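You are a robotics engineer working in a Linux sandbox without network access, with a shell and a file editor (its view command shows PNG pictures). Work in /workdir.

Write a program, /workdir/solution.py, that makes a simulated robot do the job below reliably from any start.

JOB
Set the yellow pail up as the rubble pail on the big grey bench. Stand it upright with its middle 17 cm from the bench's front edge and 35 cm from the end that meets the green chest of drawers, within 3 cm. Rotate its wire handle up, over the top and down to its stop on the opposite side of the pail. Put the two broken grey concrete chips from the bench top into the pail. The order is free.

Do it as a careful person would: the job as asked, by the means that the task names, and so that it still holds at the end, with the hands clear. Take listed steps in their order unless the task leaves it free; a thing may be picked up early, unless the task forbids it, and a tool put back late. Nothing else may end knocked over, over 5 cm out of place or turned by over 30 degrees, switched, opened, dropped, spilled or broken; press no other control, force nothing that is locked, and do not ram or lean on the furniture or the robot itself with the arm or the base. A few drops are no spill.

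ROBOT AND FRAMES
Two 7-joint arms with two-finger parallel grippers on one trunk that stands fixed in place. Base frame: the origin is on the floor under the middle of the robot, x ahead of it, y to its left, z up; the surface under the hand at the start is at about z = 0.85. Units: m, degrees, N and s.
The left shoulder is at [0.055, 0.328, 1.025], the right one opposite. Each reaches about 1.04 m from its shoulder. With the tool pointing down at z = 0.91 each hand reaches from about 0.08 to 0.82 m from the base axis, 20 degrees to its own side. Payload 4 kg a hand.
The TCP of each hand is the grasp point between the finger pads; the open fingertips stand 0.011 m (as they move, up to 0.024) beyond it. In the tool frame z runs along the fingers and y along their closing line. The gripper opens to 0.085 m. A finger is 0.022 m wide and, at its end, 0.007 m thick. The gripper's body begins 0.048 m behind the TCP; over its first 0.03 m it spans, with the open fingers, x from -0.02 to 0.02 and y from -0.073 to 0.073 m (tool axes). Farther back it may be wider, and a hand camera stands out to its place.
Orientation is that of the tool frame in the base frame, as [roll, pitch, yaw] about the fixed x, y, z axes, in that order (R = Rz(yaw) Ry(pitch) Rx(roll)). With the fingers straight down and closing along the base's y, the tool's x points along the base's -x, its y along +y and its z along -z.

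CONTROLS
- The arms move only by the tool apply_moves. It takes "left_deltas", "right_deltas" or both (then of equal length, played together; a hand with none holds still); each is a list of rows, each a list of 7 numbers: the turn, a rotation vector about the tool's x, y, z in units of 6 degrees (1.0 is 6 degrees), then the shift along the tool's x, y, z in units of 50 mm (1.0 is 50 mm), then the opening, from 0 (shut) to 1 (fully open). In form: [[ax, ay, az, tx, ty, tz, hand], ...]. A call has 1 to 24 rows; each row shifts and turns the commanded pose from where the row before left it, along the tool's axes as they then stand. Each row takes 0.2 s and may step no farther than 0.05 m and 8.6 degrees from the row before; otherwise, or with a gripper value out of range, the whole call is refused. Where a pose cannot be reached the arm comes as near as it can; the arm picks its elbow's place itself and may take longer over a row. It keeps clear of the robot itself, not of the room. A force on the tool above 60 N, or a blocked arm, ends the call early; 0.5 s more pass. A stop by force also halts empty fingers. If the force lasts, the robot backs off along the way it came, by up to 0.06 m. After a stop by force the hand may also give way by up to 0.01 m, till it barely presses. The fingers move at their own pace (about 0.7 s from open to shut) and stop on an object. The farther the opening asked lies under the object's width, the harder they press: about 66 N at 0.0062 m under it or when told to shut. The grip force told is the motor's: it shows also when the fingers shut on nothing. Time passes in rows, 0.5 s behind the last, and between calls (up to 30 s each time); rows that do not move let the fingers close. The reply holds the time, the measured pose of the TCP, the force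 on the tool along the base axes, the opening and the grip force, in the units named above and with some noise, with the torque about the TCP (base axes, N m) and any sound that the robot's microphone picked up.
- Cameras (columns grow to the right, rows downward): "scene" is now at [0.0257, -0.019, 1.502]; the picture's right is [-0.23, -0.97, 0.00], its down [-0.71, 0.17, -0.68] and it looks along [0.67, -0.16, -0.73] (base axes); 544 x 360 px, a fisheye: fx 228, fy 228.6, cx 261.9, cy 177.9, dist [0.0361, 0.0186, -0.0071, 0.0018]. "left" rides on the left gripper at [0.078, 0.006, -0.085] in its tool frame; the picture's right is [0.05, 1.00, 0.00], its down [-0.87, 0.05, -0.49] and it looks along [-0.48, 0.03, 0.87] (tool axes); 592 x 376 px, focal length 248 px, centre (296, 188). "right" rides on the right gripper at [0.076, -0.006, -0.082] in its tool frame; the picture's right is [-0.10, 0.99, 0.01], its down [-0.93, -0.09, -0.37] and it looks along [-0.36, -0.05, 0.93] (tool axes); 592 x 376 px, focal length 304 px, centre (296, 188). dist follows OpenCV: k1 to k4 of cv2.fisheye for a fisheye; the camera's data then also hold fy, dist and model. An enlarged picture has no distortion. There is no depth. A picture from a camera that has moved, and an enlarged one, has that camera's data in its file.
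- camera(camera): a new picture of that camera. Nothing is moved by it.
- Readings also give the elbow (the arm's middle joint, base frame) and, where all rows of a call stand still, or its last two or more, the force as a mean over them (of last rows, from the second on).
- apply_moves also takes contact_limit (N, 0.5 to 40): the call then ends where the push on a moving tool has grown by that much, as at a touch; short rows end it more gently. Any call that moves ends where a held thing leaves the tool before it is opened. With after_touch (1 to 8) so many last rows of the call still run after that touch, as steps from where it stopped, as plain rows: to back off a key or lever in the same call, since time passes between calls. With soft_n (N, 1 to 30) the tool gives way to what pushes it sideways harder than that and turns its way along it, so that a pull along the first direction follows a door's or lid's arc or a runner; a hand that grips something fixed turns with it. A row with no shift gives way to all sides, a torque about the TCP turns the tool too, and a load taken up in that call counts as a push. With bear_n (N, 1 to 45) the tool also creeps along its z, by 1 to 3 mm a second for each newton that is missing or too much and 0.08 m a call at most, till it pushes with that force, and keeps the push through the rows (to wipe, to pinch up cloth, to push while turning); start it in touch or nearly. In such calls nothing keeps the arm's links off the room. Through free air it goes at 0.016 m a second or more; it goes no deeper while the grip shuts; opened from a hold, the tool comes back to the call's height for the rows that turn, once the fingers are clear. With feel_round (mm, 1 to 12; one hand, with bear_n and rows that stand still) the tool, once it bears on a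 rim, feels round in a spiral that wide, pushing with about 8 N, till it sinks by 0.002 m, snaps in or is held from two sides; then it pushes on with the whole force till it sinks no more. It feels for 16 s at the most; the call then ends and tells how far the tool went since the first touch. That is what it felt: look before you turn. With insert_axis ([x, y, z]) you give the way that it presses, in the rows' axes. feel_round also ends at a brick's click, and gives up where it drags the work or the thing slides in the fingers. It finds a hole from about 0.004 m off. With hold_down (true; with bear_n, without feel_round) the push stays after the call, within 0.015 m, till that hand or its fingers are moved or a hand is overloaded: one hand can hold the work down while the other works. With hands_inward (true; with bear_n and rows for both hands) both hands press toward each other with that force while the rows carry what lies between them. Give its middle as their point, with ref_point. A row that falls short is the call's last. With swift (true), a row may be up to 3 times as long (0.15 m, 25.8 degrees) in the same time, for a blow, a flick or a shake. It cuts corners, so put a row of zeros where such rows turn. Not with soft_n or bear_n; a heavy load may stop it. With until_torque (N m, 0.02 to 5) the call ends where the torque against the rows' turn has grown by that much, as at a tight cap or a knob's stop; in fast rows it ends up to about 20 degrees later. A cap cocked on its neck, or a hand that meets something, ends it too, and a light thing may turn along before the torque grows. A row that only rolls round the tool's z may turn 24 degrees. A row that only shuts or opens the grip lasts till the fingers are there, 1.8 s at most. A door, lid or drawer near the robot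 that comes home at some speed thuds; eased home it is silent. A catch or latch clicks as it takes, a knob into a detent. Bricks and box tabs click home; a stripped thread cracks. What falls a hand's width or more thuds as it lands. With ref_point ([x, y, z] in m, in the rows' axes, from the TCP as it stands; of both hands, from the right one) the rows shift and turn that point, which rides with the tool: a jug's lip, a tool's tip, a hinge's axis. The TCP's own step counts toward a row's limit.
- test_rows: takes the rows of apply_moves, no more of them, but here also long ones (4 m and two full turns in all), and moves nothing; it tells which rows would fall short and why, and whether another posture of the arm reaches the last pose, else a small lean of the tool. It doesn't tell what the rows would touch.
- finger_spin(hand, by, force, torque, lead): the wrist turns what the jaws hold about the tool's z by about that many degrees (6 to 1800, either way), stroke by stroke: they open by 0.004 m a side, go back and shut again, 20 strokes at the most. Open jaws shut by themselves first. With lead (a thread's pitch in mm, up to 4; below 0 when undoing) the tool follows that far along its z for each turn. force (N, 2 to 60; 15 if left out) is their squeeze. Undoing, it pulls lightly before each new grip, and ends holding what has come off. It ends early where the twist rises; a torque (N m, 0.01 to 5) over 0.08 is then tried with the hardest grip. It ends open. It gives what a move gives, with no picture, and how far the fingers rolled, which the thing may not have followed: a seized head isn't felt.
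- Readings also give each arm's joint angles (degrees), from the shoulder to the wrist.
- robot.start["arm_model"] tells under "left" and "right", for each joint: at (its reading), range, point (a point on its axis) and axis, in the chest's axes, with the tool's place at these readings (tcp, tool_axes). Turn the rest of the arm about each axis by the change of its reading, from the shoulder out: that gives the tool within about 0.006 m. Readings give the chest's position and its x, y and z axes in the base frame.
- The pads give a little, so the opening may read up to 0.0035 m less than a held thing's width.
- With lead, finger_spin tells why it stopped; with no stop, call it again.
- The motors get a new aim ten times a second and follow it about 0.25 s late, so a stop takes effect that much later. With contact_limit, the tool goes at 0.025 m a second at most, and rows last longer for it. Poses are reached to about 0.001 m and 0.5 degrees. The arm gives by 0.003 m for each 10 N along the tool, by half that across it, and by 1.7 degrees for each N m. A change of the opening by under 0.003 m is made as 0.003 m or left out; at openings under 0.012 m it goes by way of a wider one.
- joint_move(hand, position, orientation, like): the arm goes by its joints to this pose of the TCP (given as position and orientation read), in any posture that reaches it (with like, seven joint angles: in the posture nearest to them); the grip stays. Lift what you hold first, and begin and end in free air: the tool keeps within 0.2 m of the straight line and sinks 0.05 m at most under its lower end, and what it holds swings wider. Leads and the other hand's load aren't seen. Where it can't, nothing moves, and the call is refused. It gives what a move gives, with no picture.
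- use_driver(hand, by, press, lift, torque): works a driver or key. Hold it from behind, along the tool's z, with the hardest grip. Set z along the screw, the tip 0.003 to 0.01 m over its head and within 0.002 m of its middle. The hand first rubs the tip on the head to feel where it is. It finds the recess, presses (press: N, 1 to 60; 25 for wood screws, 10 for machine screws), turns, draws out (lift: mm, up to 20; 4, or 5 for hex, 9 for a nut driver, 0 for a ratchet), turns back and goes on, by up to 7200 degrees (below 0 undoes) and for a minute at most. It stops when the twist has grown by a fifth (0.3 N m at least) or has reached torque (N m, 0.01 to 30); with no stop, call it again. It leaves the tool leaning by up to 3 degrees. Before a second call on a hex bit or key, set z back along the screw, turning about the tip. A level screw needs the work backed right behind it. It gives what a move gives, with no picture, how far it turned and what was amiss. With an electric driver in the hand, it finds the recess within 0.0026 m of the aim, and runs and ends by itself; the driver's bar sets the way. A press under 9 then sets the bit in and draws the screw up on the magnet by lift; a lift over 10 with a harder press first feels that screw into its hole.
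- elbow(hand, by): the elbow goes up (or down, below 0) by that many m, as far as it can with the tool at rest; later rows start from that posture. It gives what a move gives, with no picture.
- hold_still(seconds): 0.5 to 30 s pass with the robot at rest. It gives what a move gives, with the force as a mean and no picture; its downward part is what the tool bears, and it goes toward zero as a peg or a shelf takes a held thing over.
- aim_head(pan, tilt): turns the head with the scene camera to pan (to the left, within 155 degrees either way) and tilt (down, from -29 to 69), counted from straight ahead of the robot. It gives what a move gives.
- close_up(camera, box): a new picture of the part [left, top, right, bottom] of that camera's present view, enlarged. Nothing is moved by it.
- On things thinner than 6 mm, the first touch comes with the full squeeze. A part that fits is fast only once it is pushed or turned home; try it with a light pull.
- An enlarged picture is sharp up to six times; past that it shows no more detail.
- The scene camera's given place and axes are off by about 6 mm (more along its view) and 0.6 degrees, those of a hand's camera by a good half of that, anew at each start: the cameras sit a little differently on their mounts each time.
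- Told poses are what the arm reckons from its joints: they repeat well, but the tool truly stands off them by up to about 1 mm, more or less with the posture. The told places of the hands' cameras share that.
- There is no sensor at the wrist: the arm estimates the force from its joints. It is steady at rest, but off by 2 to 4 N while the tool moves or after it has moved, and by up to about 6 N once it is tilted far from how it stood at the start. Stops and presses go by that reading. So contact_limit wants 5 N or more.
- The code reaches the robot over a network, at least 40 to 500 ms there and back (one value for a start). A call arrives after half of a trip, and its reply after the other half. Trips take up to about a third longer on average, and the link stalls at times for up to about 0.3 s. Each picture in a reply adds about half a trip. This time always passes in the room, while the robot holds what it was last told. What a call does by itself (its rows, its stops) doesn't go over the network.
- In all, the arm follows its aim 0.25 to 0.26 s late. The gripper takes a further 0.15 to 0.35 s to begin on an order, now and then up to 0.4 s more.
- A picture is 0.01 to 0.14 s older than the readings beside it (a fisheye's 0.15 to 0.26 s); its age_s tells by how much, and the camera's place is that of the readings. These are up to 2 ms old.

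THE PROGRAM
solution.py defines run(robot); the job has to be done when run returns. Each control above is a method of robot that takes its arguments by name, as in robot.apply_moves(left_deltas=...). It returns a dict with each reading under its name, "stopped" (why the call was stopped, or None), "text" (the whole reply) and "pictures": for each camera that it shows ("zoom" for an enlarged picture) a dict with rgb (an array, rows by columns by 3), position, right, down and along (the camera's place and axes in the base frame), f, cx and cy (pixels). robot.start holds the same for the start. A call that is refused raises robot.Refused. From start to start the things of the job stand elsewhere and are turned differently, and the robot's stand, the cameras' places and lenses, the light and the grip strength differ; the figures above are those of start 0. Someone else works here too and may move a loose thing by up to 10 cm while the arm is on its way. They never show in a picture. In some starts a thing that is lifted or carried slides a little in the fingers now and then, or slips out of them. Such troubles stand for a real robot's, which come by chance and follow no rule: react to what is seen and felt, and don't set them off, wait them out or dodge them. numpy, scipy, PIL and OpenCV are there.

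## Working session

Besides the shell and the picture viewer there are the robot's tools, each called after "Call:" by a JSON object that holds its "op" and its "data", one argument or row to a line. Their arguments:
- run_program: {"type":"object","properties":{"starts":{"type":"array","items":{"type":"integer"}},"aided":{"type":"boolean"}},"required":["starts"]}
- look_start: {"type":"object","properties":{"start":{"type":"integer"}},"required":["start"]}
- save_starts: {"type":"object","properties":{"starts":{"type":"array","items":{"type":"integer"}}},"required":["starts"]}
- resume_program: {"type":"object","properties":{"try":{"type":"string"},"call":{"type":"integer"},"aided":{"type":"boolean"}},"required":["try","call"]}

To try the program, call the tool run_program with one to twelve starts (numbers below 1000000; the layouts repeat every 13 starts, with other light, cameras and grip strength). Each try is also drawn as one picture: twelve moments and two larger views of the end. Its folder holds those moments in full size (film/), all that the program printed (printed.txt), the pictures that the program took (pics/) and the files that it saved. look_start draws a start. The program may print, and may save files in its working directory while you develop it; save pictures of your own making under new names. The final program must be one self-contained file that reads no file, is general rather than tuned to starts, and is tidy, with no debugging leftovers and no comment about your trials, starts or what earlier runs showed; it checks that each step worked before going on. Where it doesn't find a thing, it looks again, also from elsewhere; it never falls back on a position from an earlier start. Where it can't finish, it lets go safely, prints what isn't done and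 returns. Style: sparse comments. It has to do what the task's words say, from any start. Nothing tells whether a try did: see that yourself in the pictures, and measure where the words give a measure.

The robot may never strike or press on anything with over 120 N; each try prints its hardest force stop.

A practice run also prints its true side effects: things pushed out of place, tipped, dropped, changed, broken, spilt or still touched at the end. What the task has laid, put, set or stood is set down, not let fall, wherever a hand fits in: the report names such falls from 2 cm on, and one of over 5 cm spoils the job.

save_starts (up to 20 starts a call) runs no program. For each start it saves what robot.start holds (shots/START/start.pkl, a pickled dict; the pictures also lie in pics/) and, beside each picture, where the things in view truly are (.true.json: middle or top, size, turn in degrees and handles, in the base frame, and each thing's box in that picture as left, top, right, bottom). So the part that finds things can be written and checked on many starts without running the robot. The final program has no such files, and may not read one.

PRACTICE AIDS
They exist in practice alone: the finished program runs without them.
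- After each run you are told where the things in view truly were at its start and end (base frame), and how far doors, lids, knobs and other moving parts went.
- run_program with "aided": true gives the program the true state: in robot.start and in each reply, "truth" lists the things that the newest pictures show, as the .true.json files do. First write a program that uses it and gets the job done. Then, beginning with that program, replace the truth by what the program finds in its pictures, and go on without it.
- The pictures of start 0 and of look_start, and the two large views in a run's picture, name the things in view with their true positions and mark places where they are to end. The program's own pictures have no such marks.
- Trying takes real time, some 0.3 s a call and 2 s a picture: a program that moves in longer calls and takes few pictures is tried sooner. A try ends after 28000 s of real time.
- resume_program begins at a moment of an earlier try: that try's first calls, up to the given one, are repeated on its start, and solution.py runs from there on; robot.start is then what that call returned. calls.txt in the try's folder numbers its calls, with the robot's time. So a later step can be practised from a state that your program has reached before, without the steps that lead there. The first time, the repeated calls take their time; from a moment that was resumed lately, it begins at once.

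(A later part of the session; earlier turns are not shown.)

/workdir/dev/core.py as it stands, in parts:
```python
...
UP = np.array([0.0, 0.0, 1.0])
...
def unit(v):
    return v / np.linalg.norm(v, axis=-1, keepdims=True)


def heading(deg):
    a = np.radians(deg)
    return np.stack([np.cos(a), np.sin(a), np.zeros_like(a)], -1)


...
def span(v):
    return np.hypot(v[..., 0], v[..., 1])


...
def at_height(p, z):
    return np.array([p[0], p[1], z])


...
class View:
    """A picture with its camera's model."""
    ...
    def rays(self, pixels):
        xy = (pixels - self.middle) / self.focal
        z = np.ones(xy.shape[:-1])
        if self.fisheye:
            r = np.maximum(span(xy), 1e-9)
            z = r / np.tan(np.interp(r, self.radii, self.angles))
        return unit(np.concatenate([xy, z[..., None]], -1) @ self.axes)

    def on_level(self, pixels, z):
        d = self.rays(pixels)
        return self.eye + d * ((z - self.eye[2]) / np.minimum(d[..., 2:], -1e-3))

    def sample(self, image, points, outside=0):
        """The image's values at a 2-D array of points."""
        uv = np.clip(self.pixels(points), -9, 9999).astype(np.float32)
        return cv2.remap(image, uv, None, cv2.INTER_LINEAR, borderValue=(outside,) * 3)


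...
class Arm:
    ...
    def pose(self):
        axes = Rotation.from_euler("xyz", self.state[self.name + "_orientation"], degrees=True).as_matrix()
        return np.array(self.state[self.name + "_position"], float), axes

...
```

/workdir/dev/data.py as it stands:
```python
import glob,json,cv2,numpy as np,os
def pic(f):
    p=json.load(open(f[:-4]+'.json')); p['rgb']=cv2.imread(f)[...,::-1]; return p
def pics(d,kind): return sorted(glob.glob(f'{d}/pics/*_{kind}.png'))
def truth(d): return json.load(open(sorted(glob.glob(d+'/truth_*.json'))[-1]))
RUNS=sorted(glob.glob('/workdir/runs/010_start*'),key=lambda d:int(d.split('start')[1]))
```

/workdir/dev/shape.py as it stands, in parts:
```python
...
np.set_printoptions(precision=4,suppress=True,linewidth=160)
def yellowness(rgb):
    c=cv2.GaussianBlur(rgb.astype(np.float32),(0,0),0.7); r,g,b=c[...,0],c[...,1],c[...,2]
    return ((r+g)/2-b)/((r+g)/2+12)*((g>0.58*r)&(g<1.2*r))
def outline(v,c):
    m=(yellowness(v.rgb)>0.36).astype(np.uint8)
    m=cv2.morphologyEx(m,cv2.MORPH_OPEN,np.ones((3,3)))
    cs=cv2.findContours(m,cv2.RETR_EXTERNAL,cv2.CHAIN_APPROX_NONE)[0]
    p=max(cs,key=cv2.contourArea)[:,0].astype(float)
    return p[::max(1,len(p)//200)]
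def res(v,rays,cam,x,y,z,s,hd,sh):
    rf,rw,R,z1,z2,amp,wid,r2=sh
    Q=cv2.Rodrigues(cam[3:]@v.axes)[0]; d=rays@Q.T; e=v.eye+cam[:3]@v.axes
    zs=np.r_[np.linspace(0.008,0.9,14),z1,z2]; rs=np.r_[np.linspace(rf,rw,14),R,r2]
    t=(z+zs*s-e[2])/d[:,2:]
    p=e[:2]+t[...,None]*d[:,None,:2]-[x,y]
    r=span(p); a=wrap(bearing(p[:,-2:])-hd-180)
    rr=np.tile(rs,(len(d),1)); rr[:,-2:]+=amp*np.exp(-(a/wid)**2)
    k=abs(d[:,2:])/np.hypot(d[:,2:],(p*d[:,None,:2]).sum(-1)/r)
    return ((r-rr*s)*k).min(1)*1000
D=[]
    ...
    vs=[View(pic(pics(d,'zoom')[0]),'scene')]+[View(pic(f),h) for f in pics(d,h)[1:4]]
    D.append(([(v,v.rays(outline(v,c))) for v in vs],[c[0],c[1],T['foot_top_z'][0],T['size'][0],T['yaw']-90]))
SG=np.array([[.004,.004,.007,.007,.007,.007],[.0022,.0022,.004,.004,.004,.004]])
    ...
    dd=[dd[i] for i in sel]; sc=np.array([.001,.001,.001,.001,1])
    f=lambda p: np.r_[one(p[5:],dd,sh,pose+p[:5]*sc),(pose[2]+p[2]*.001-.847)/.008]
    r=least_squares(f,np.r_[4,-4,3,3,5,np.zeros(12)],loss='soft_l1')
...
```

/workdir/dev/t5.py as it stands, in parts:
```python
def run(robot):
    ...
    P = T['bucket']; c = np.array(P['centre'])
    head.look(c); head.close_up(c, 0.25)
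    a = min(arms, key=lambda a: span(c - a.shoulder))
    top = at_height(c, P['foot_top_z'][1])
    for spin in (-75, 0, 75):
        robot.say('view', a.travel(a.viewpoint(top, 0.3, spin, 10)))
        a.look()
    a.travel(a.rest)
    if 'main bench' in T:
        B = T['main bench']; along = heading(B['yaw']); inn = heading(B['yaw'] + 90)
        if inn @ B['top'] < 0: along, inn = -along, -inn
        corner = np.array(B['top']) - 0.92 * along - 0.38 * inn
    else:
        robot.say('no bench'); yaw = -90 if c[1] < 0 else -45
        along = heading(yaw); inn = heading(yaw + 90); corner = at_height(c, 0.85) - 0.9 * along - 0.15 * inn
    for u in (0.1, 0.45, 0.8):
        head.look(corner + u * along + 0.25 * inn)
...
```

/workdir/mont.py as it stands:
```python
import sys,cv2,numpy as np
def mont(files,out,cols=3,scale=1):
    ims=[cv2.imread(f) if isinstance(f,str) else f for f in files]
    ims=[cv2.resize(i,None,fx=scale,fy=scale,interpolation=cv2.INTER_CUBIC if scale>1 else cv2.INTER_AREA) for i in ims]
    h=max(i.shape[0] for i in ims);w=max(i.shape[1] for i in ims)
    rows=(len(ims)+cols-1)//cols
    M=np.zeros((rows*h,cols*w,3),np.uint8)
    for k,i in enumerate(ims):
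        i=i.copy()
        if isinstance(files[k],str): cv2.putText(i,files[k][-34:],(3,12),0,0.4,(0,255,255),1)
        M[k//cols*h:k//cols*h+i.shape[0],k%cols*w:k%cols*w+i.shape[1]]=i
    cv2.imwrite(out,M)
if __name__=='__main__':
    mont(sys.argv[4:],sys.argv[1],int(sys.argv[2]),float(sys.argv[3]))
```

View /workdir/v/a.png

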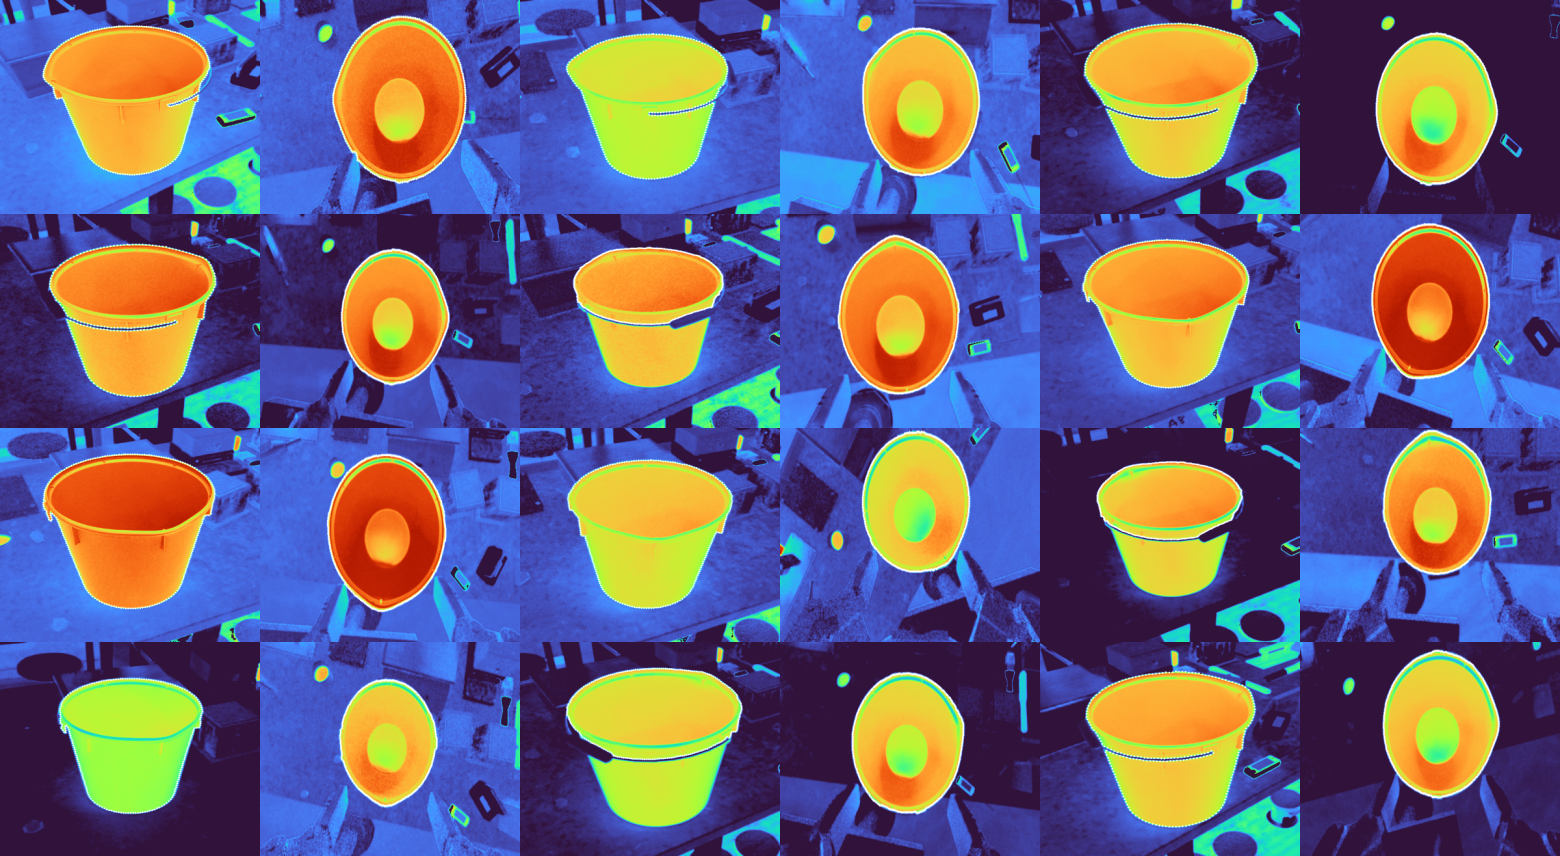

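```bash
cd /workdir && export OMP_NUM_THREADS=1 && cat > dev/pail.py <<'E'

# ---------------------------------------------------------------- seeing the pail

def yellowness(rgb):
    """Share and amount of yellow in each pixel, with the picture's colour cast taken out."""
    c = cv2.GaussianBlur(rgb.astype(np.float32), (0, 0), 0.8)
    dull = c[(c.min(2) > 0.68 * c.max(2)) & (c.min(2) > 50)]
    if len(dull) > 500:
        c /= np.median(dull / dull.mean(1, keepdims=True), axis=0)
    r, g, b = cv2.split(c)
    amount = (r + g) / 2 - b
    return amount / ((r + g) / 2 + 12) * ((g > 0.6 * r) & (g < 1.2 * r)), amount


def yellow_outline(view):
    """Rays to the edges of the big yellow patches."""
    share, amount = yellowness(view.rgb)
    mask = cv2.morphologyEx((share > 0.3).astype(np.uint8), cv2.MORPH_OPEN, np.ones((3, 3)))
    patches = cv2.findContours(mask, cv2.RETR_EXTERNAL, cv2.CHAIN_APPROX_NONE)[0]
    band = np.zeros_like(mask)
    cv2.drawContours(band, [p for p in patches if cv2.contourArea(p) > 1500], -1, 1, 5)
    edges = cv2.Canny(np.clip(amount + 30, 0, 255).astype(np.uint8), 25, 60, L2gradient=True)
    pixels = np.argwhere((edges > 0) & (band > 0))[:, ::-1]
    return view.rays(np.random.default_rng(0).permutation(pixels)[:300].astype(float))
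E
python3 - <<'E'
s=open('dev/shape.py').read()
a=s.index('def yellowness'); b=s.index('def res')
s=s[:a]+"exec(open('dev/pail.py').read())\n"+s[b:]
s=s.replace("v.rays(outline(v,c))","yellow_outline(v)").replace("((r-rr*s)*k).min(1)*1000","((r-rr*s)*k/t).min(1)*v.focal[0]").replace("soft_l1","cauchy").replace("[x*0.7]","[np.tile(x*0.25,16)]")
s=s.replace("(pose[2]+p[2]*.001-.847)/.008]","np.full(16,(pose[2]+p[2]*.001-.847)/.006/4)]")
open('dev/shape.py','w').write(s)
E
time python3 dev/shape.py
```

```text
[ 0.3706  0.476   0.4999  0.9171  0.9373  0.0333 15.0544  0.4943] 0.39078771176329
[[1.5259 1.7743 3.9345 4.3896 3.3665 0.5193]
 [1.5335 1.1712 4.1207 1.6956 2.0963 0.3684]] [[ 0.359  -0.2312  0.3146  0.6994  1.1666 -0.0154]
 [-0.4048 -0.5262  1.0198  0.7892 -0.4952 -0.0092]]
[0, 1, 3]
[-0.8 -0.3  1.7  0.2  0.5] [ 1.4  0.6 -1.7 -1.5  0.7] [ 0.3 -0.8  0.4 -1.3  0.3] [-0.2 -0.  -0.9  1.6 -0.4] [-0.6 -0.6  2.9  0.8 -0.1] [-0.4 -1.2 -5.2  2.2 -0.5] [-0.1 -0.9 -1.2  1.1 -0.1] [ 0.3 -0.5 -0.7 -0.3  1.3] [-0.6  0.   3.1 -3.5  0.9] [ 1.5  1.9 -3.4  1.9  0.4] [-0.2  0.1 -5.3  5.5  0.4] [-0.5  0.7  0.8  1.   0.8] [0, 2]
[4.5 0.1 0.4 1.6 0.7] [ 2.2  1.3 -1.9 -1.4  0.7] [-2.1  1.   0.6 -1.6  0.4] [-2.4  1.2 -0.   1.  -0.1] [-1.   1.2  3.4  0.6  0. ] [-0.4 -3.9 -5.7  2.6 -0.6] [-1.1 -0.4 -0.7  0.8 -0.2] [-3.8 -4.7  1.2 -1.6  0.1] [-2.3  0.3  3.5 -4.1  1. ] [ 0.8  0.2 -4.1  1.9  0.3] [-2.  -0.1 -5.4  5.   0.9] [-3.1  1.3  1.3  0.2  0.8] 
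real	0m21.475s
user	0m21.281s
sys	0m0.219s
```

```bash
cd /workdir
export OMP_NUM_THREADS=1 && python3 - <<'E'
import sys; sys.path.insert(0,'dev')
from core import *; from data import *
from mont import mont
ims=[]
for d in [RUNS[i] for i in (0,3,7,10)]:
    vs=[View(pic(f),'scene') for f in pics(d,'scene')[1:4]]
    X,Y=np.meshgrid(np.arange(1.4,-0.5,-.004),np.arange(1.4,-1.3,-.004),indexing='ij')
    G=np.stack([X,Y,np.full_like(X,.847)],-1)
    w=np.argmax([unit(G-v.eye)@v.axes[2] for v in vs],0)
    im=np.choose(w[...,None],[v.sample(v.rgb,G) for v in vs])
    ims.append(im[...,::-1])
mont(ims,'v/a.png',2,1)
f=[]
for i in (0,3,9):
    z=pics(RUNS[i],'zoom'); f+=[z[1],z[5],z[6],z[7]]
mont(f,'v/b.png',4,0.7)
E
```

```text
(no output)
```

View /workdir/v/a.png

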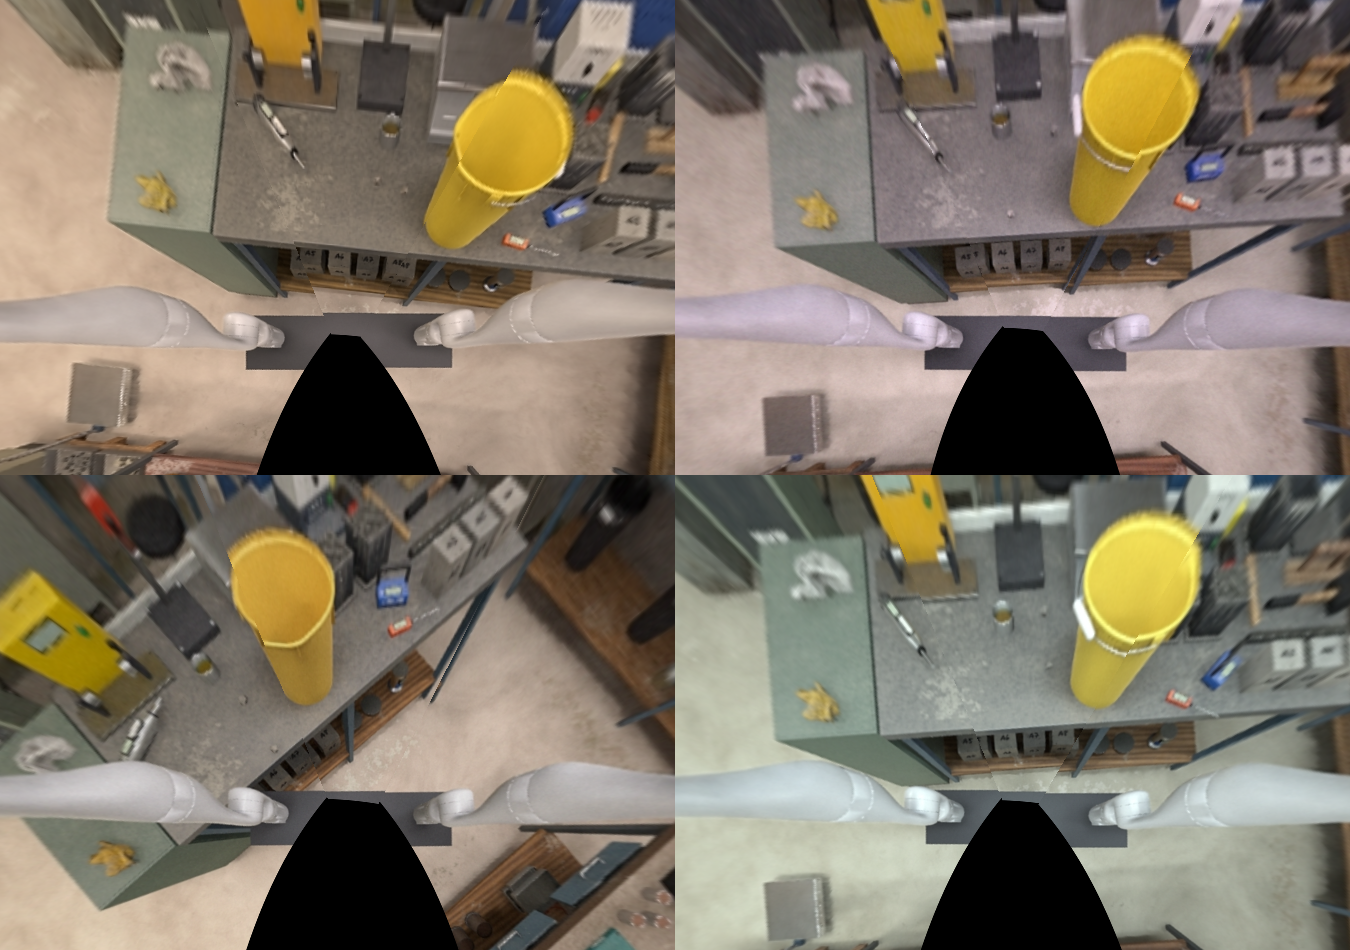

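View /workdir/v/b.png

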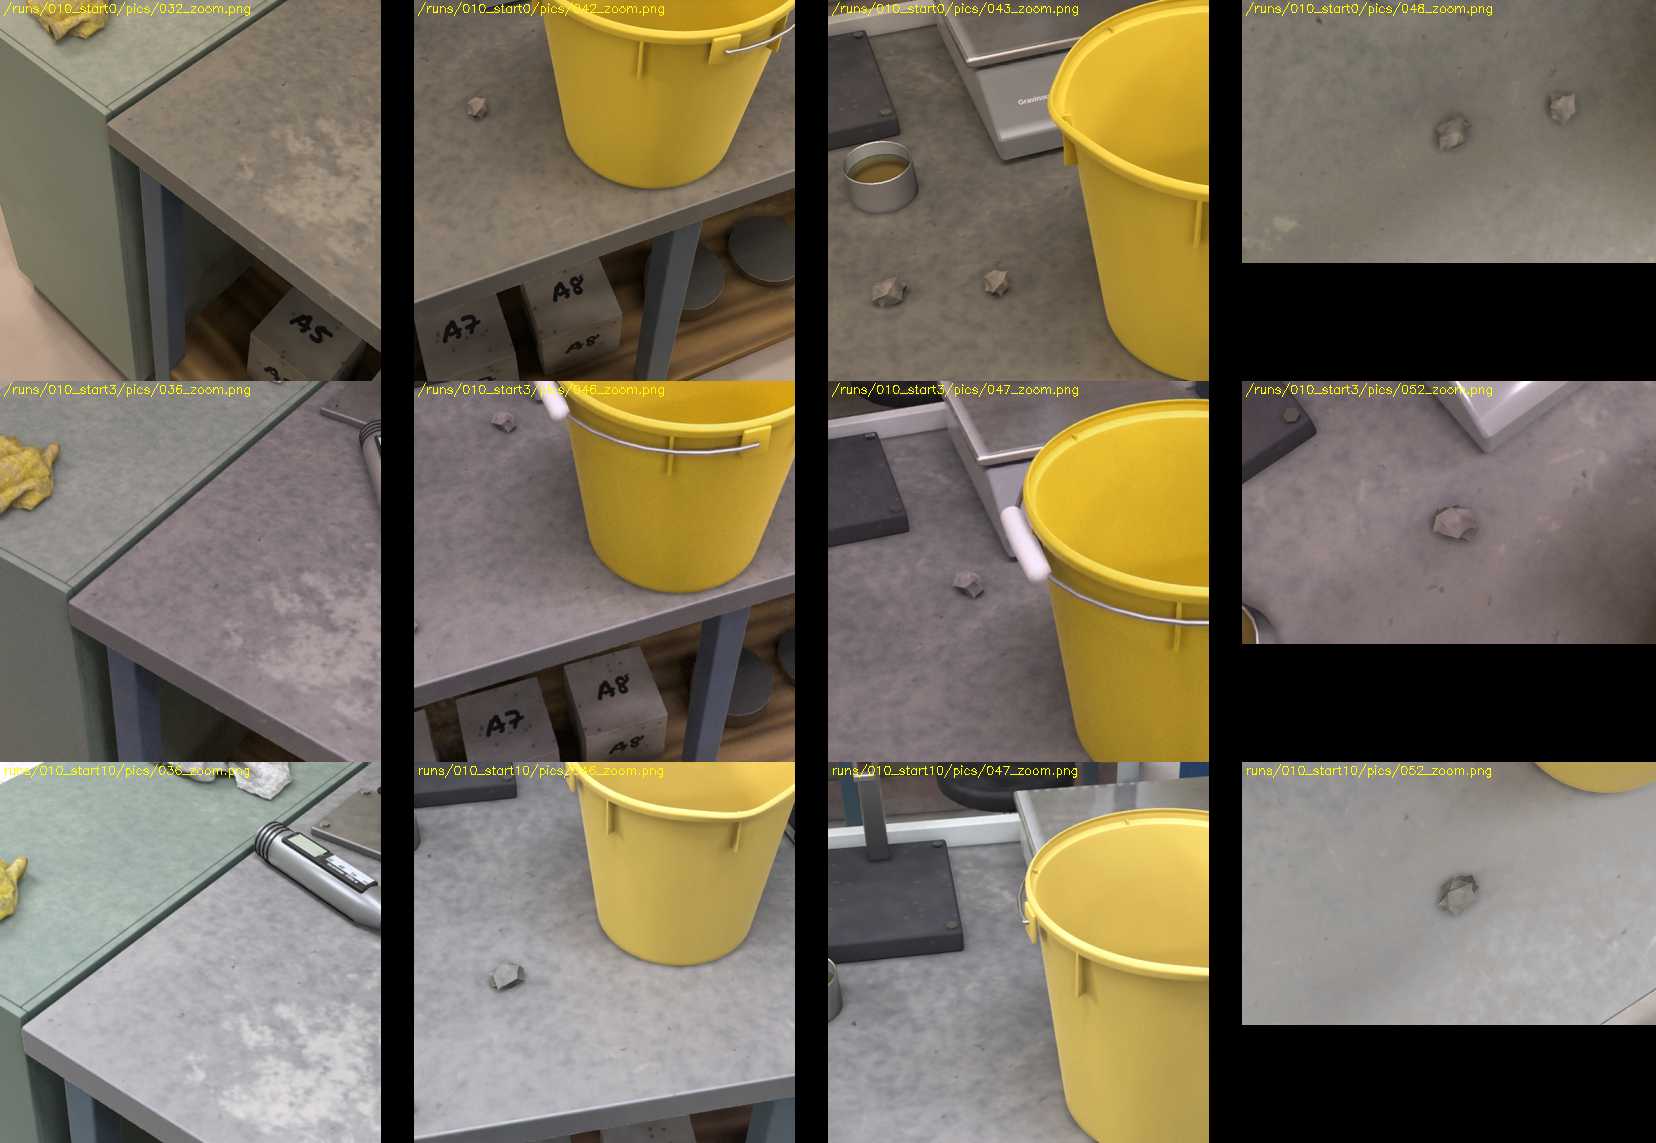

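```bash
cd /workdir && export OMP_NUM_THREADS=1 && cat > dev/bench.py <<'E'

# ---------------------------------------------------------------- seeing the bench

@dataclass
class Bench:
    corner: np.ndarray  # on the top, where the front edge meets the chest of drawers
    inward: float  # bearing from the front edge to the back

    def point(self, along, deep):
        return (self.corner + np.multiply.outer(along, heading(self.inward - 90))
                + np.multiply.outer(deep, heading(self.inward)))

    def local(self, p):
        return (p - self.corner) @ heading(self.inward - 90), (p - self.corner) @ heading(self.inward)

    def holds(self, p, margin=0.0):
        along, deep = self.local(p)
        return (along > margin) & (along < 1.8 - margin) & (deep > margin) & (deep < 0.72 - margin)


def find_bench(views, pail_foot):
    """The corner where a long dark-to-grey edge meets a green-to-grey one at a right angle."""
    cell, slab = 0.004, 0.03
    steps = np.arange(-1.5, 1.5, cell)
    n = len(steps)
    origin = pail_foot[2] * UP
    grid = Bench(origin, 0.0).point(*np.meshgrid(steps, steps))
    weights = [np.maximum(unit(grid - v.eye) @ v.axes[2], 0.05)[..., None] ** 12 for v in views]
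    plan = sum(w * v.sample(v.rgb, grid) for v, w in zip(views, weights)) / sum(weights)
    r, g, b = cv2.split(np.log(plan + 10).astype(np.float32))
    layers = cv2.merge([(r + g + b) / 3, g - 0.65 * r - 0.35 * b])

    def best_corner(inward):
        turned = cv2.warpAffine(layers, cv2.getRotationMatrix2D((n / 2, n / 2), inward, 1), (n, n))
        light, green = cv2.blur(turned[..., 0], (3, 1)), cv2.blur(turned[..., 1], (3, 5))
        front = np.tanh(np.maximum(np.roll(light, -1, 0) - np.roll(light, 1, 0), 0) / 0.4)
        seam = sum(np.clip(np.roll(green, k, 1) - np.roll(green, -k, 1), 0, top) / top
                   for k, top in ((2, 0.15), (8, 0.07))) / 2
        score = cv2.blur(front, (280, 1), anchor=(0, 0)) * cv2.blur(seam, (1, 130), anchor=(0, 0))
        along, deep = Bench(origin, inward).local(pail_foot)
        score *= np.outer((steps > max(deep - 0.7, 0.1)) & (steps < deep), steps < along)
        row, col = np.unravel_index(score.argmax(), score.shape)
        return score[row, col], inward, steps[col], steps[row]

    rough = max(best_corner(float(a)) for a in range(-90, 91, 2))[1]
    score, inward, along, deep = max(best_corner(rough + a) for a in np.arange(-2, 2.1, 0.25))
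    if score < 0.06:
        return None
    # The edge that stands out is the slab's lower one.
    frame, eye = Bench(origin, inward), views[0].eye
    deep += (deep - frame.local(eye)[1]) * slab / (eye[2] - origin[2])
    return Bench(frame.point(along, deep), inward)
E
cat > dev/tb.py <<'E'
import sys,time; sys.path.insert(0,'dev')
from core import *; from data import *
exec(open('dev/bench.py').read().replace("    if score < 0.06","    print('score %.2f'%score,end=' ')\n    if score < 0.06"))
G={0:(.592,.177),1:(.574,.314),6:(.627,.292)}
for d in RUNS:
    T=truth(d); s=int(d.split('start')[1]); P=T['bucket']
    vs=[View(pic(f),'scene') for f in pics(d,'scene')[1:4]]
    t=time.time(); b=find_bench(vs,at_height(P['centre'],P['foot_top_z'][0])); t=time.time()-t
    g=G.get(s)
    if 'main bench' in T:
        B=T['main bench']; g=(np.array(B['top'])-.57*heading(B['yaw'])-.21*heading(B['yaw']+90))[:2]
    p=b.point(.35,.17)
    print(s,b.inward,p.round(3),None if g is None else (p[:2]-g).round(3),'%.1fs'%t)
E
python3 dev/tb.py; python3 - <<'E'
import cv2
from mont import mont
mont([cv2.imread(f'runs/010_start{s}/film.png')[680:900,150:520] for s in (3,5,7,8,10,2)],'v/a.png',3,1.3)
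E
```

```text
score 0.32 0 -5.25 [0.611 0.179 0.85 ] [0.019 0.002] 1.0s
score 0.34 1 5.25 [0.588 0.305 0.848] [-0.018  0.019] 1.0s
score 0.40 2 -3.75 [0.6   0.227 0.846] [-0.009  0.033] 1.0s
score 0.45 3 3.5 [0.641 0.254 0.848] [-0.015  0.017] 1.0s
score 0.44 4 5.75 [0.615 0.269 0.843] [-0.015  0.034] 0.9s
score 0.49 5 5.0 [0.552 0.259 0.853] [-0.016  0.043] 0.9s
score 0.58 7 -1.0 [0.579 0.208 0.846] [-0.011  0.03 ] 1.0s
score 0.20 8 40.5 [0.292 0.547 0.844] None 1.0s
score 0.51 9 1.25 [0.624 0.28  0.842] [-0.005  0.039] 1.0s
score 0.34 10 0.5 [0.615 0.263 0.846] None 1.0s
score 0.45 11 4.75 [0.554 0.241 0.851] [-0.031  0.014] 1.1s
score 0.36 12 -1.25 [0.601 0.193 0.84 ] [-0.021  0.022] 1.0s
```

View /workdir/v/a.png

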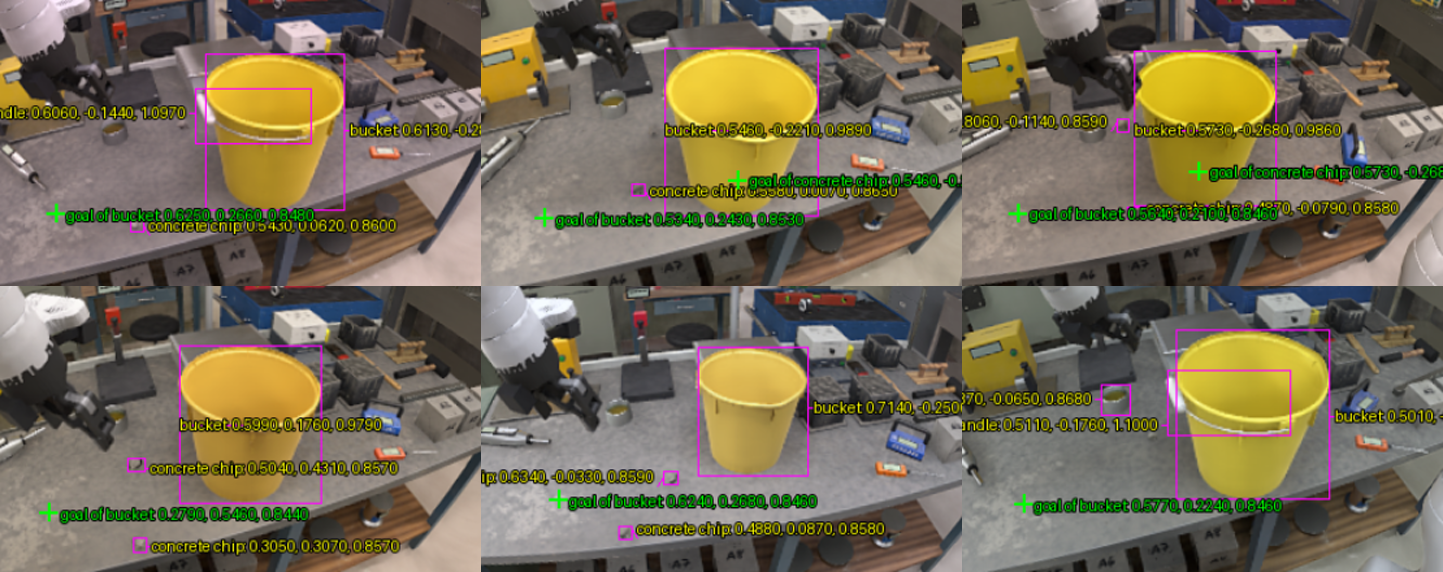

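```bash
cd /workdir
cat >> dev/data.py <<'E'
def _g(x,y,yaw):
    a=np.radians(yaw); return (x-.6*np.cos(a)+.24*np.sin(a), y-.6*np.sin(a)-.24*np.cos(a))
GOALS={0:(.592,.177),1:(.574,.314),2:(.577,.224),3:(.625,.266),5:(.534,.243),6:(.627,.292),7:(.564,.210),8:(.279,.546),10:(.624,.268),
 4:_g(.889,-.315,-85),9:_g(.849,-.326,-89),11:_g(.834,-.327,-86),12:_g(.822,-.403,-91)}
CHIPS={0:[(.659,-.113),(.619,-.217)],1:[(.829,.058),(.674,-.006)],2:[(.718,-.367),(.661,-.131)],3:[(.876,-.112),(.543,.062)],4:[(.773,.048),(.648,-.066)],5:[(.745,-.058),(.558,.007)],6:[(.831,.077),(.63,-.01)],7:[(.806,-.114),(.487,-.079)],8:[(.504,.431),(.305,.307)],9:[(.762,-.004),(.641,-.079)],10:[(.634,-.033),(.488,.087)],11:[(.845,-.071),(.633,-.085)],12:[(.67,-.013),(.609,.006)]}
INWARD={0:-5.25,1:5.25,2:-4,3:3.5,4:5.3,5:5,6:3,7:-1,8:40.5,9:1,10:.5,11:4.4,12:-1}
E
export OMP_NUM_THREADS=1 && python3 - <<'E'
import sys; sys.path.insert(0,'dev')
from core import *; from data import *
from mont import mont
ims=[]
def gm(v):
    L=cv2.GaussianBlur(np.log(v.rgb.astype(np.float32).mean(2)+10),(0,0),0.9)
    return np.hypot(cv2.Sobel(L,-1,1,0),cv2.Sobel(L,-1,0,1))/8
for d in RUNS:
    s=int(d.split('start')[1]); z=truth(d)['bucket']['foot_top_z'][0]
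    zs=[View(pic(f),'scene') for f in pics(d,'zoom')]
    for c,vs in ((CHIPS[s][0],zs[1:7]),(CHIPS[s][1],zs[1:7]),(CHIPS[s][1],zs[7:]),(np.array(GOALS[s])+.07*heading(INWARD[s]+120)[:2],zs[1:7])):
        p=at_height(c,z+.012)
        v=min(vs,key=lambda v:abs(v.pixels(p)/v.rgb.shape[1::-1]-.5).max())
        m=tuple(v.pixels(p).tolist()); g=gm(v)
        a=cv2.getRectSubPix(v.rgb,(100,100),m)[...,::-1]; b=cv2.applyColorMap(np.clip(cv2.getRectSubPix(g,(100,100),m)*2550,0,255).astype(np.uint8),cv2.COLORMAP_TURBO)
        ims.append(np.hstack([a,b]))
mont(ims,'v/a.png',8,1.1)
E
```

```text
(no output)
```

View /workdir/v/a.png

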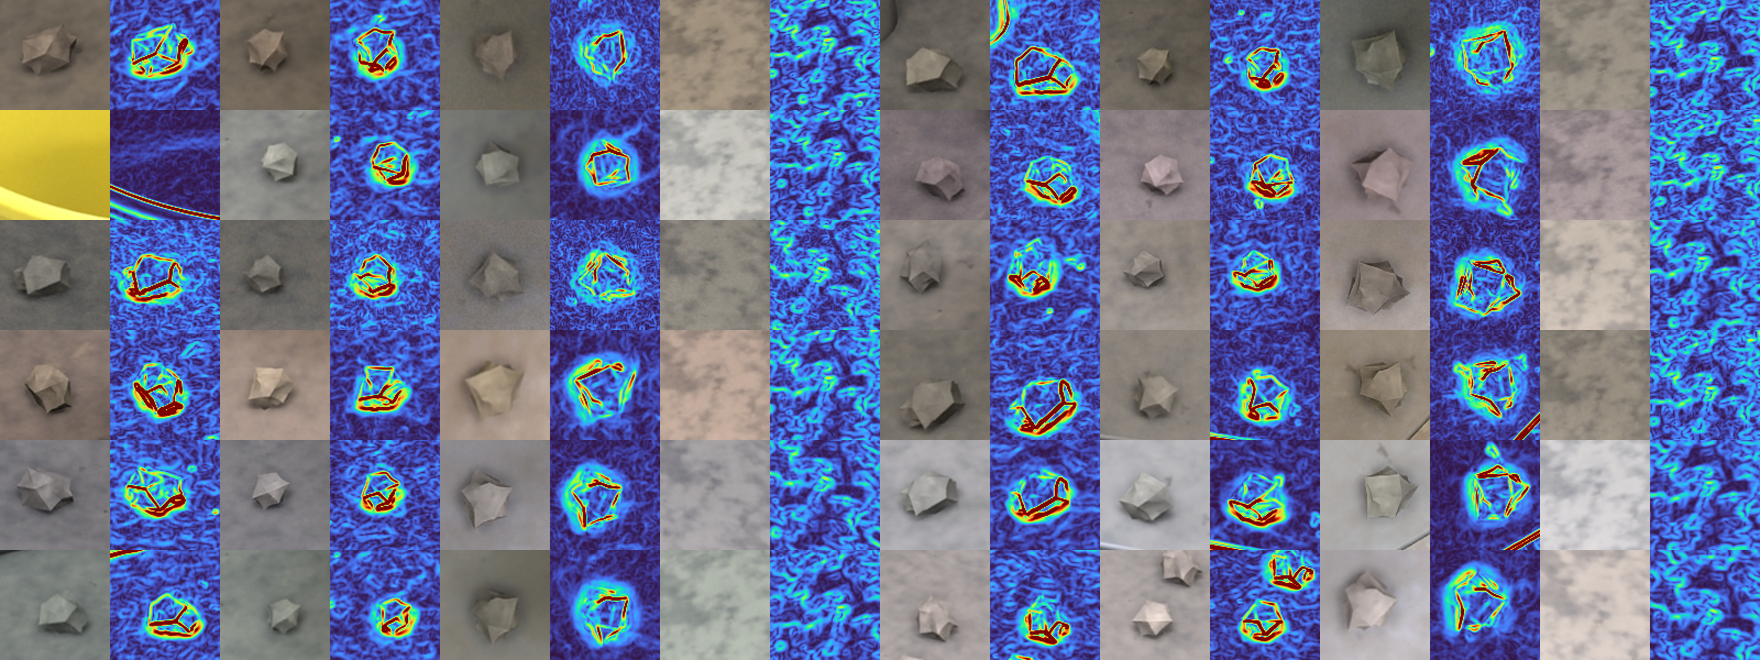

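```bash
cd /workdir && export OMP_NUM_THREADS=1 && cat > dev/chips.py <<'E'

# ---------------------------------------------------------------- seeing the chips

@dataclass
class Chip:
    middle: np.ndarray
    lengthwise: float  # bearing
    oblong: float  # 0 if round
    score: float


def find_chips(view, bench, level):
    """Grey, chip-sized clusters of sharp facet edges that lie alone on the bench, best first."""
    rgb = view.rgb.astype(np.float32)
    light = cv2.GaussianBlur(np.log(rgb.mean(2) + 10), (0, 0), 1.0)
    tint = np.log(cv2.GaussianBlur(rgb, (0, 0), 2) + 10)
    tint -= tint.mean(2, keepdims=True)
    slope = np.hypot(cv2.Sobel(light, -1, 1, 0), cv2.Sobel(light, -1, 0, 1)) / 8
    pixels = np.dstack(np.indices(light.shape)[::-1]).astype(float)
    ground = view.on_level(pixels, level + 0.012)
    yellow = cv2.dilate((yellowness(view.rgb)[0] > 0.4).astype(np.uint8), np.ones((9, 9))) > 0
    usable = bench.holds(ground, 0.002) & ~yellow
    plain = usable & (cv2.blur(slope, (15, 15)) < 0.025) & (light > np.log(55))
    if plain.sum() < 2000:
        return []
    sharp = np.clip((slope - 0.018 - np.median(slope[plain])) / 0.04, 0, 1) * usable
    bench_light, bench_tint = np.median(light[plain]), np.median(tint[plain], 0)
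    metres = ((ground - view.eye) @ view.axes[2]) / view.focal[0]
    reach = 0.012 / np.median(metres[plain])
    dense = cv2.GaussianBlur(sharp, (0, 0), reach)
    chips = []
    for spot in np.argwhere((dense == ndimage.maximum_filter(dense, int(2 * reach))) & (dense > 0.05) & usable):
        size = metres[tuple(spot)]
        box = tuple(slice(max(k - int(0.055 / size), 0), k + int(0.055 / size) + 1) for k in spot)
        xy, edge, centre = pixels[box], sharp[box], spot[::-1].astype(float)
        for _ in range(3):
            inner = (span(xy - centre) * size < 0.026) & (edge > 0.3)
            if inner.sum() < 20:
                break
            shape = cv2.moments(cv2.convexHull(xy[inner].astype(np.float32)))
            centre = np.array([shape["m10"], shape["m01"]]) / max(shape["m00"], 1e-6)
        radius = span(xy - centre) * size
        disc, ring = radius < 0.019, (radius > 0.029) & (radius < 0.04) & usable[box]
        if inner.sum() < 20 or not disc.any() or ring.sum() * size ** 2 < 0.0011:
            continue
        spread, axes = np.linalg.eigh(np.array([[shape["mu20"], shape["mu11"]], [shape["mu11"], shape["mu02"]]]))
        narrow, long = 4 * size * np.sqrt(abs(spread) / shape["m00"])
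        around = np.median(light[box][ring])
        dark, mid, bright = np.percentile(light[box][disc], [7, 50, 96]) - around
        other = np.mean((abs(light[box][ring] - around) > 0.25) | (edge[ring] > 0.6))
        colour = np.percentile(np.linalg.norm(tint[box][disc] - np.median(tint[box][ring], 0), axis=1), 70)
        odd = np.linalg.norm(np.median(tint[box][ring], 0) - bench_tint)
        a, b = view.on_level(np.array([centre, centre + axes[:, 1]]), level + 0.012)
        DBG.append((a, [edge[disc].mean(), narrow, long, dark, mid, bright, other, colour, around - bench_light, odd]))
    return chips
E
cat > dev/tc.py <<'E'
import sys,time; sys.path.insert(0,'dev')
from core import *; from data import *
for f in ('pail','bench','chips'): exec(open(f'dev/{f}.py').read())
np.set_printoptions(precision=3,suppress=True,linewidth=170)
P=[];N=[];E=[];crops=[]
for d in RUNS:
    s=int(d.split('start')[1]); z=truth(d)['bucket']['foot_top_z'][0]
    b=Bench(at_height(GOALS[s],z),INWARD[s]); b=Bench(b.point(-.35,-.17),b.inward)
    for k,f in enumerate(pics(d,'zoom')):
        DBG=[]; v=View(pic(f),'scene'); find_chips(v,b,z)
        for a,ft in DBG:
            e=min((a[:2]-c for c in CHIPS[s]),key=span)
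            if span(e)<.028: P.append(ft); E.append([k>6,*e])
            else: N.append(ft); crops.append(cv2.getRectSubPix(v.rgb,(110,110),tuple(v.pixels(a).tolist()))[...,::-1])
P=np.array(P);N=np.array(N);E=np.array(E);print(len(P),len(N));print('edge narrow long dark mid bright other colour around odd');print(np.percentile(P,[0,5,50,95,100],axis=0))
print(E[E[:,0]==1,1:].mean(0),E[E[:,0]==1,1:].std(0),abs(E[E[:,0]==1,1:]).max(0),(E[:,0]==1).sum())
ok=(N[:,0]>.07)&(N[:,1]>.018)&(N[:,6]<.4)&(N[:,7]<.12)&(N[:,5]<.7)
print(N[ok][:30])
from mont import mont
if ok.any(): mont([c for c,o in zip(crops,ok) if o],'v/a.png',10,1)
E
time python3 dev/tc.py
```

```text
105 635
edge narrow long dark mid bright other colour around odd
[[ 0.048  0.005  0.014 -0.768 -0.266 -0.094  0.     0.006 -0.182  0.   ]
 [ 0.186  0.017  0.03  -0.692 -0.17  -0.019  0.     0.007 -0.122  0.001]
 [ 0.355  0.032  0.04  -0.432 -0.091  0.143  0.     0.027 -0.012  0.004]
 [ 0.459  0.036  0.046 -0.285 -0.019  0.25   0.011  0.049  0.082  0.013]
 [ 0.612  0.038  0.048 -0.142  0.101  0.331  0.103  0.055  0.164  0.021]]
[-0.001  0.001] [0.003 0.004] [0.008 0.009] 32
[[ 0.496  0.039  0.042 -1.533 -0.484  0.018  0.159  0.01  -0.052  0.017]
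 [ 0.717  0.044  0.051 -0.562  0.017  0.59   0.362  0.026 -0.013  0.035]
 [ 0.349  0.024  0.053 -0.326  0.284  0.553  0.174  0.051  0.074  0.01 ]
 [ 0.153  0.032  0.046 -0.456  0.083  0.151  0.099  0.025 -0.236  0.029]
 [ 0.381  0.029  0.05  -0.519  0.027  0.26   0.124  0.062 -0.189  0.038]
 [ 0.629  0.044  0.05  -1.272 -0.498  0.542  0.187  0.047 -0.135  0.005]
 [ 0.622  0.029  0.054 -1.264 -0.207  0.581  0.179  0.036 -0.117  0.005]
 [ 0.295  0.042  0.048 -0.557 -0.476 -0.053  0.167  0.063 -0.194  0.02 ]
 [ 0.444  0.032  0.053 -0.428  0.003  0.286  0.174  0.056 -0.107  0.04 ]
 [ 0.391  0.035  0.052 -0.334 -0.022  0.324  0.223  0.027 -0.087  0.013]
 [ 0.487  0.032  0.053 -0.361 -0.098  0.452  0.101  0.028 -0.16   0.001]
 [ 0.116  0.041  0.049 -0.194  0.03   0.083  0.113  0.024 -0.088  0.004]
 [ 0.65   0.045  0.051 -1.281 -0.503  0.465  0.163  0.05  -0.044  0.004]
 [ 0.576  0.035  0.055 -0.727 -0.013  0.637  0.215  0.037  0.053  0.03 ]
 [ 0.358  0.044  0.049 -0.696 -0.581 -0.096  0.314  0.035 -0.223  0.021]
 [ 0.295  0.044  0.049 -0.615  0.016  0.115  0.332  0.019 -0.161  0.008]
 [ 0.273  0.035  0.051 -0.589  0.088  0.245  0.234  0.047 -0.156  0.008]
 [ 0.259  0.043  0.049 -0.635  0.014  0.122  0.304  0.025 -0.073  0.001]
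 [ 0.375  0.029  0.055 -0.413 -0.025  0.303  0.121  0.034 -0.095  0.025]
 [ 0.634  0.048  0.05  -1.336 -0.563  0.62   0.234  0.033 -0.043  0.003]
 [ 0.315  0.024  0.033 -0.576 -0.328 -0.048  0.238  0.092 -0.307  0.08 ]
 [ 0.459  0.031  0.055 -0.348  0.027  0.271  0.17   0.028 -0.161  0.03 ]
 [ 0.393  0.047  0.05  -0.224 -0.099  0.427  0.271  0.033 -0.243  0.008]
 [ 0.499  0.031  0.054 -0.315 -0.072  0.44   0.102  0.032 -0.253  0.003]
 [ 0.106  0.024  0.041 -0.141  0.019  0.169  0.043  0.01  -0.118  0.004]
 [ 0.755  0.048  0.051 -1.263 -0.493  0.6    0.251  0.027 -0.096  0.005]
 [ 0.102  0.03   0.046 -0.113 -0.052  0.193  0.358  0.014 -0.4    0.041]
 [ 0.355  0.033  0.047 -0.441 -0.022  0.312  0.054  0.035 -0.089  0.029]
 [ 0.417  0.03   0.054 -0.372  0.01   0.317  0.164  0.031 -0.046  0.028]
 [ 0.383  0.047  0.051 -0.278 -0.109  0.45   0.263  0.026 -0.106  0.005]]
real	0m14.236s
user	0m13.100s
sys	0m1.109s
```

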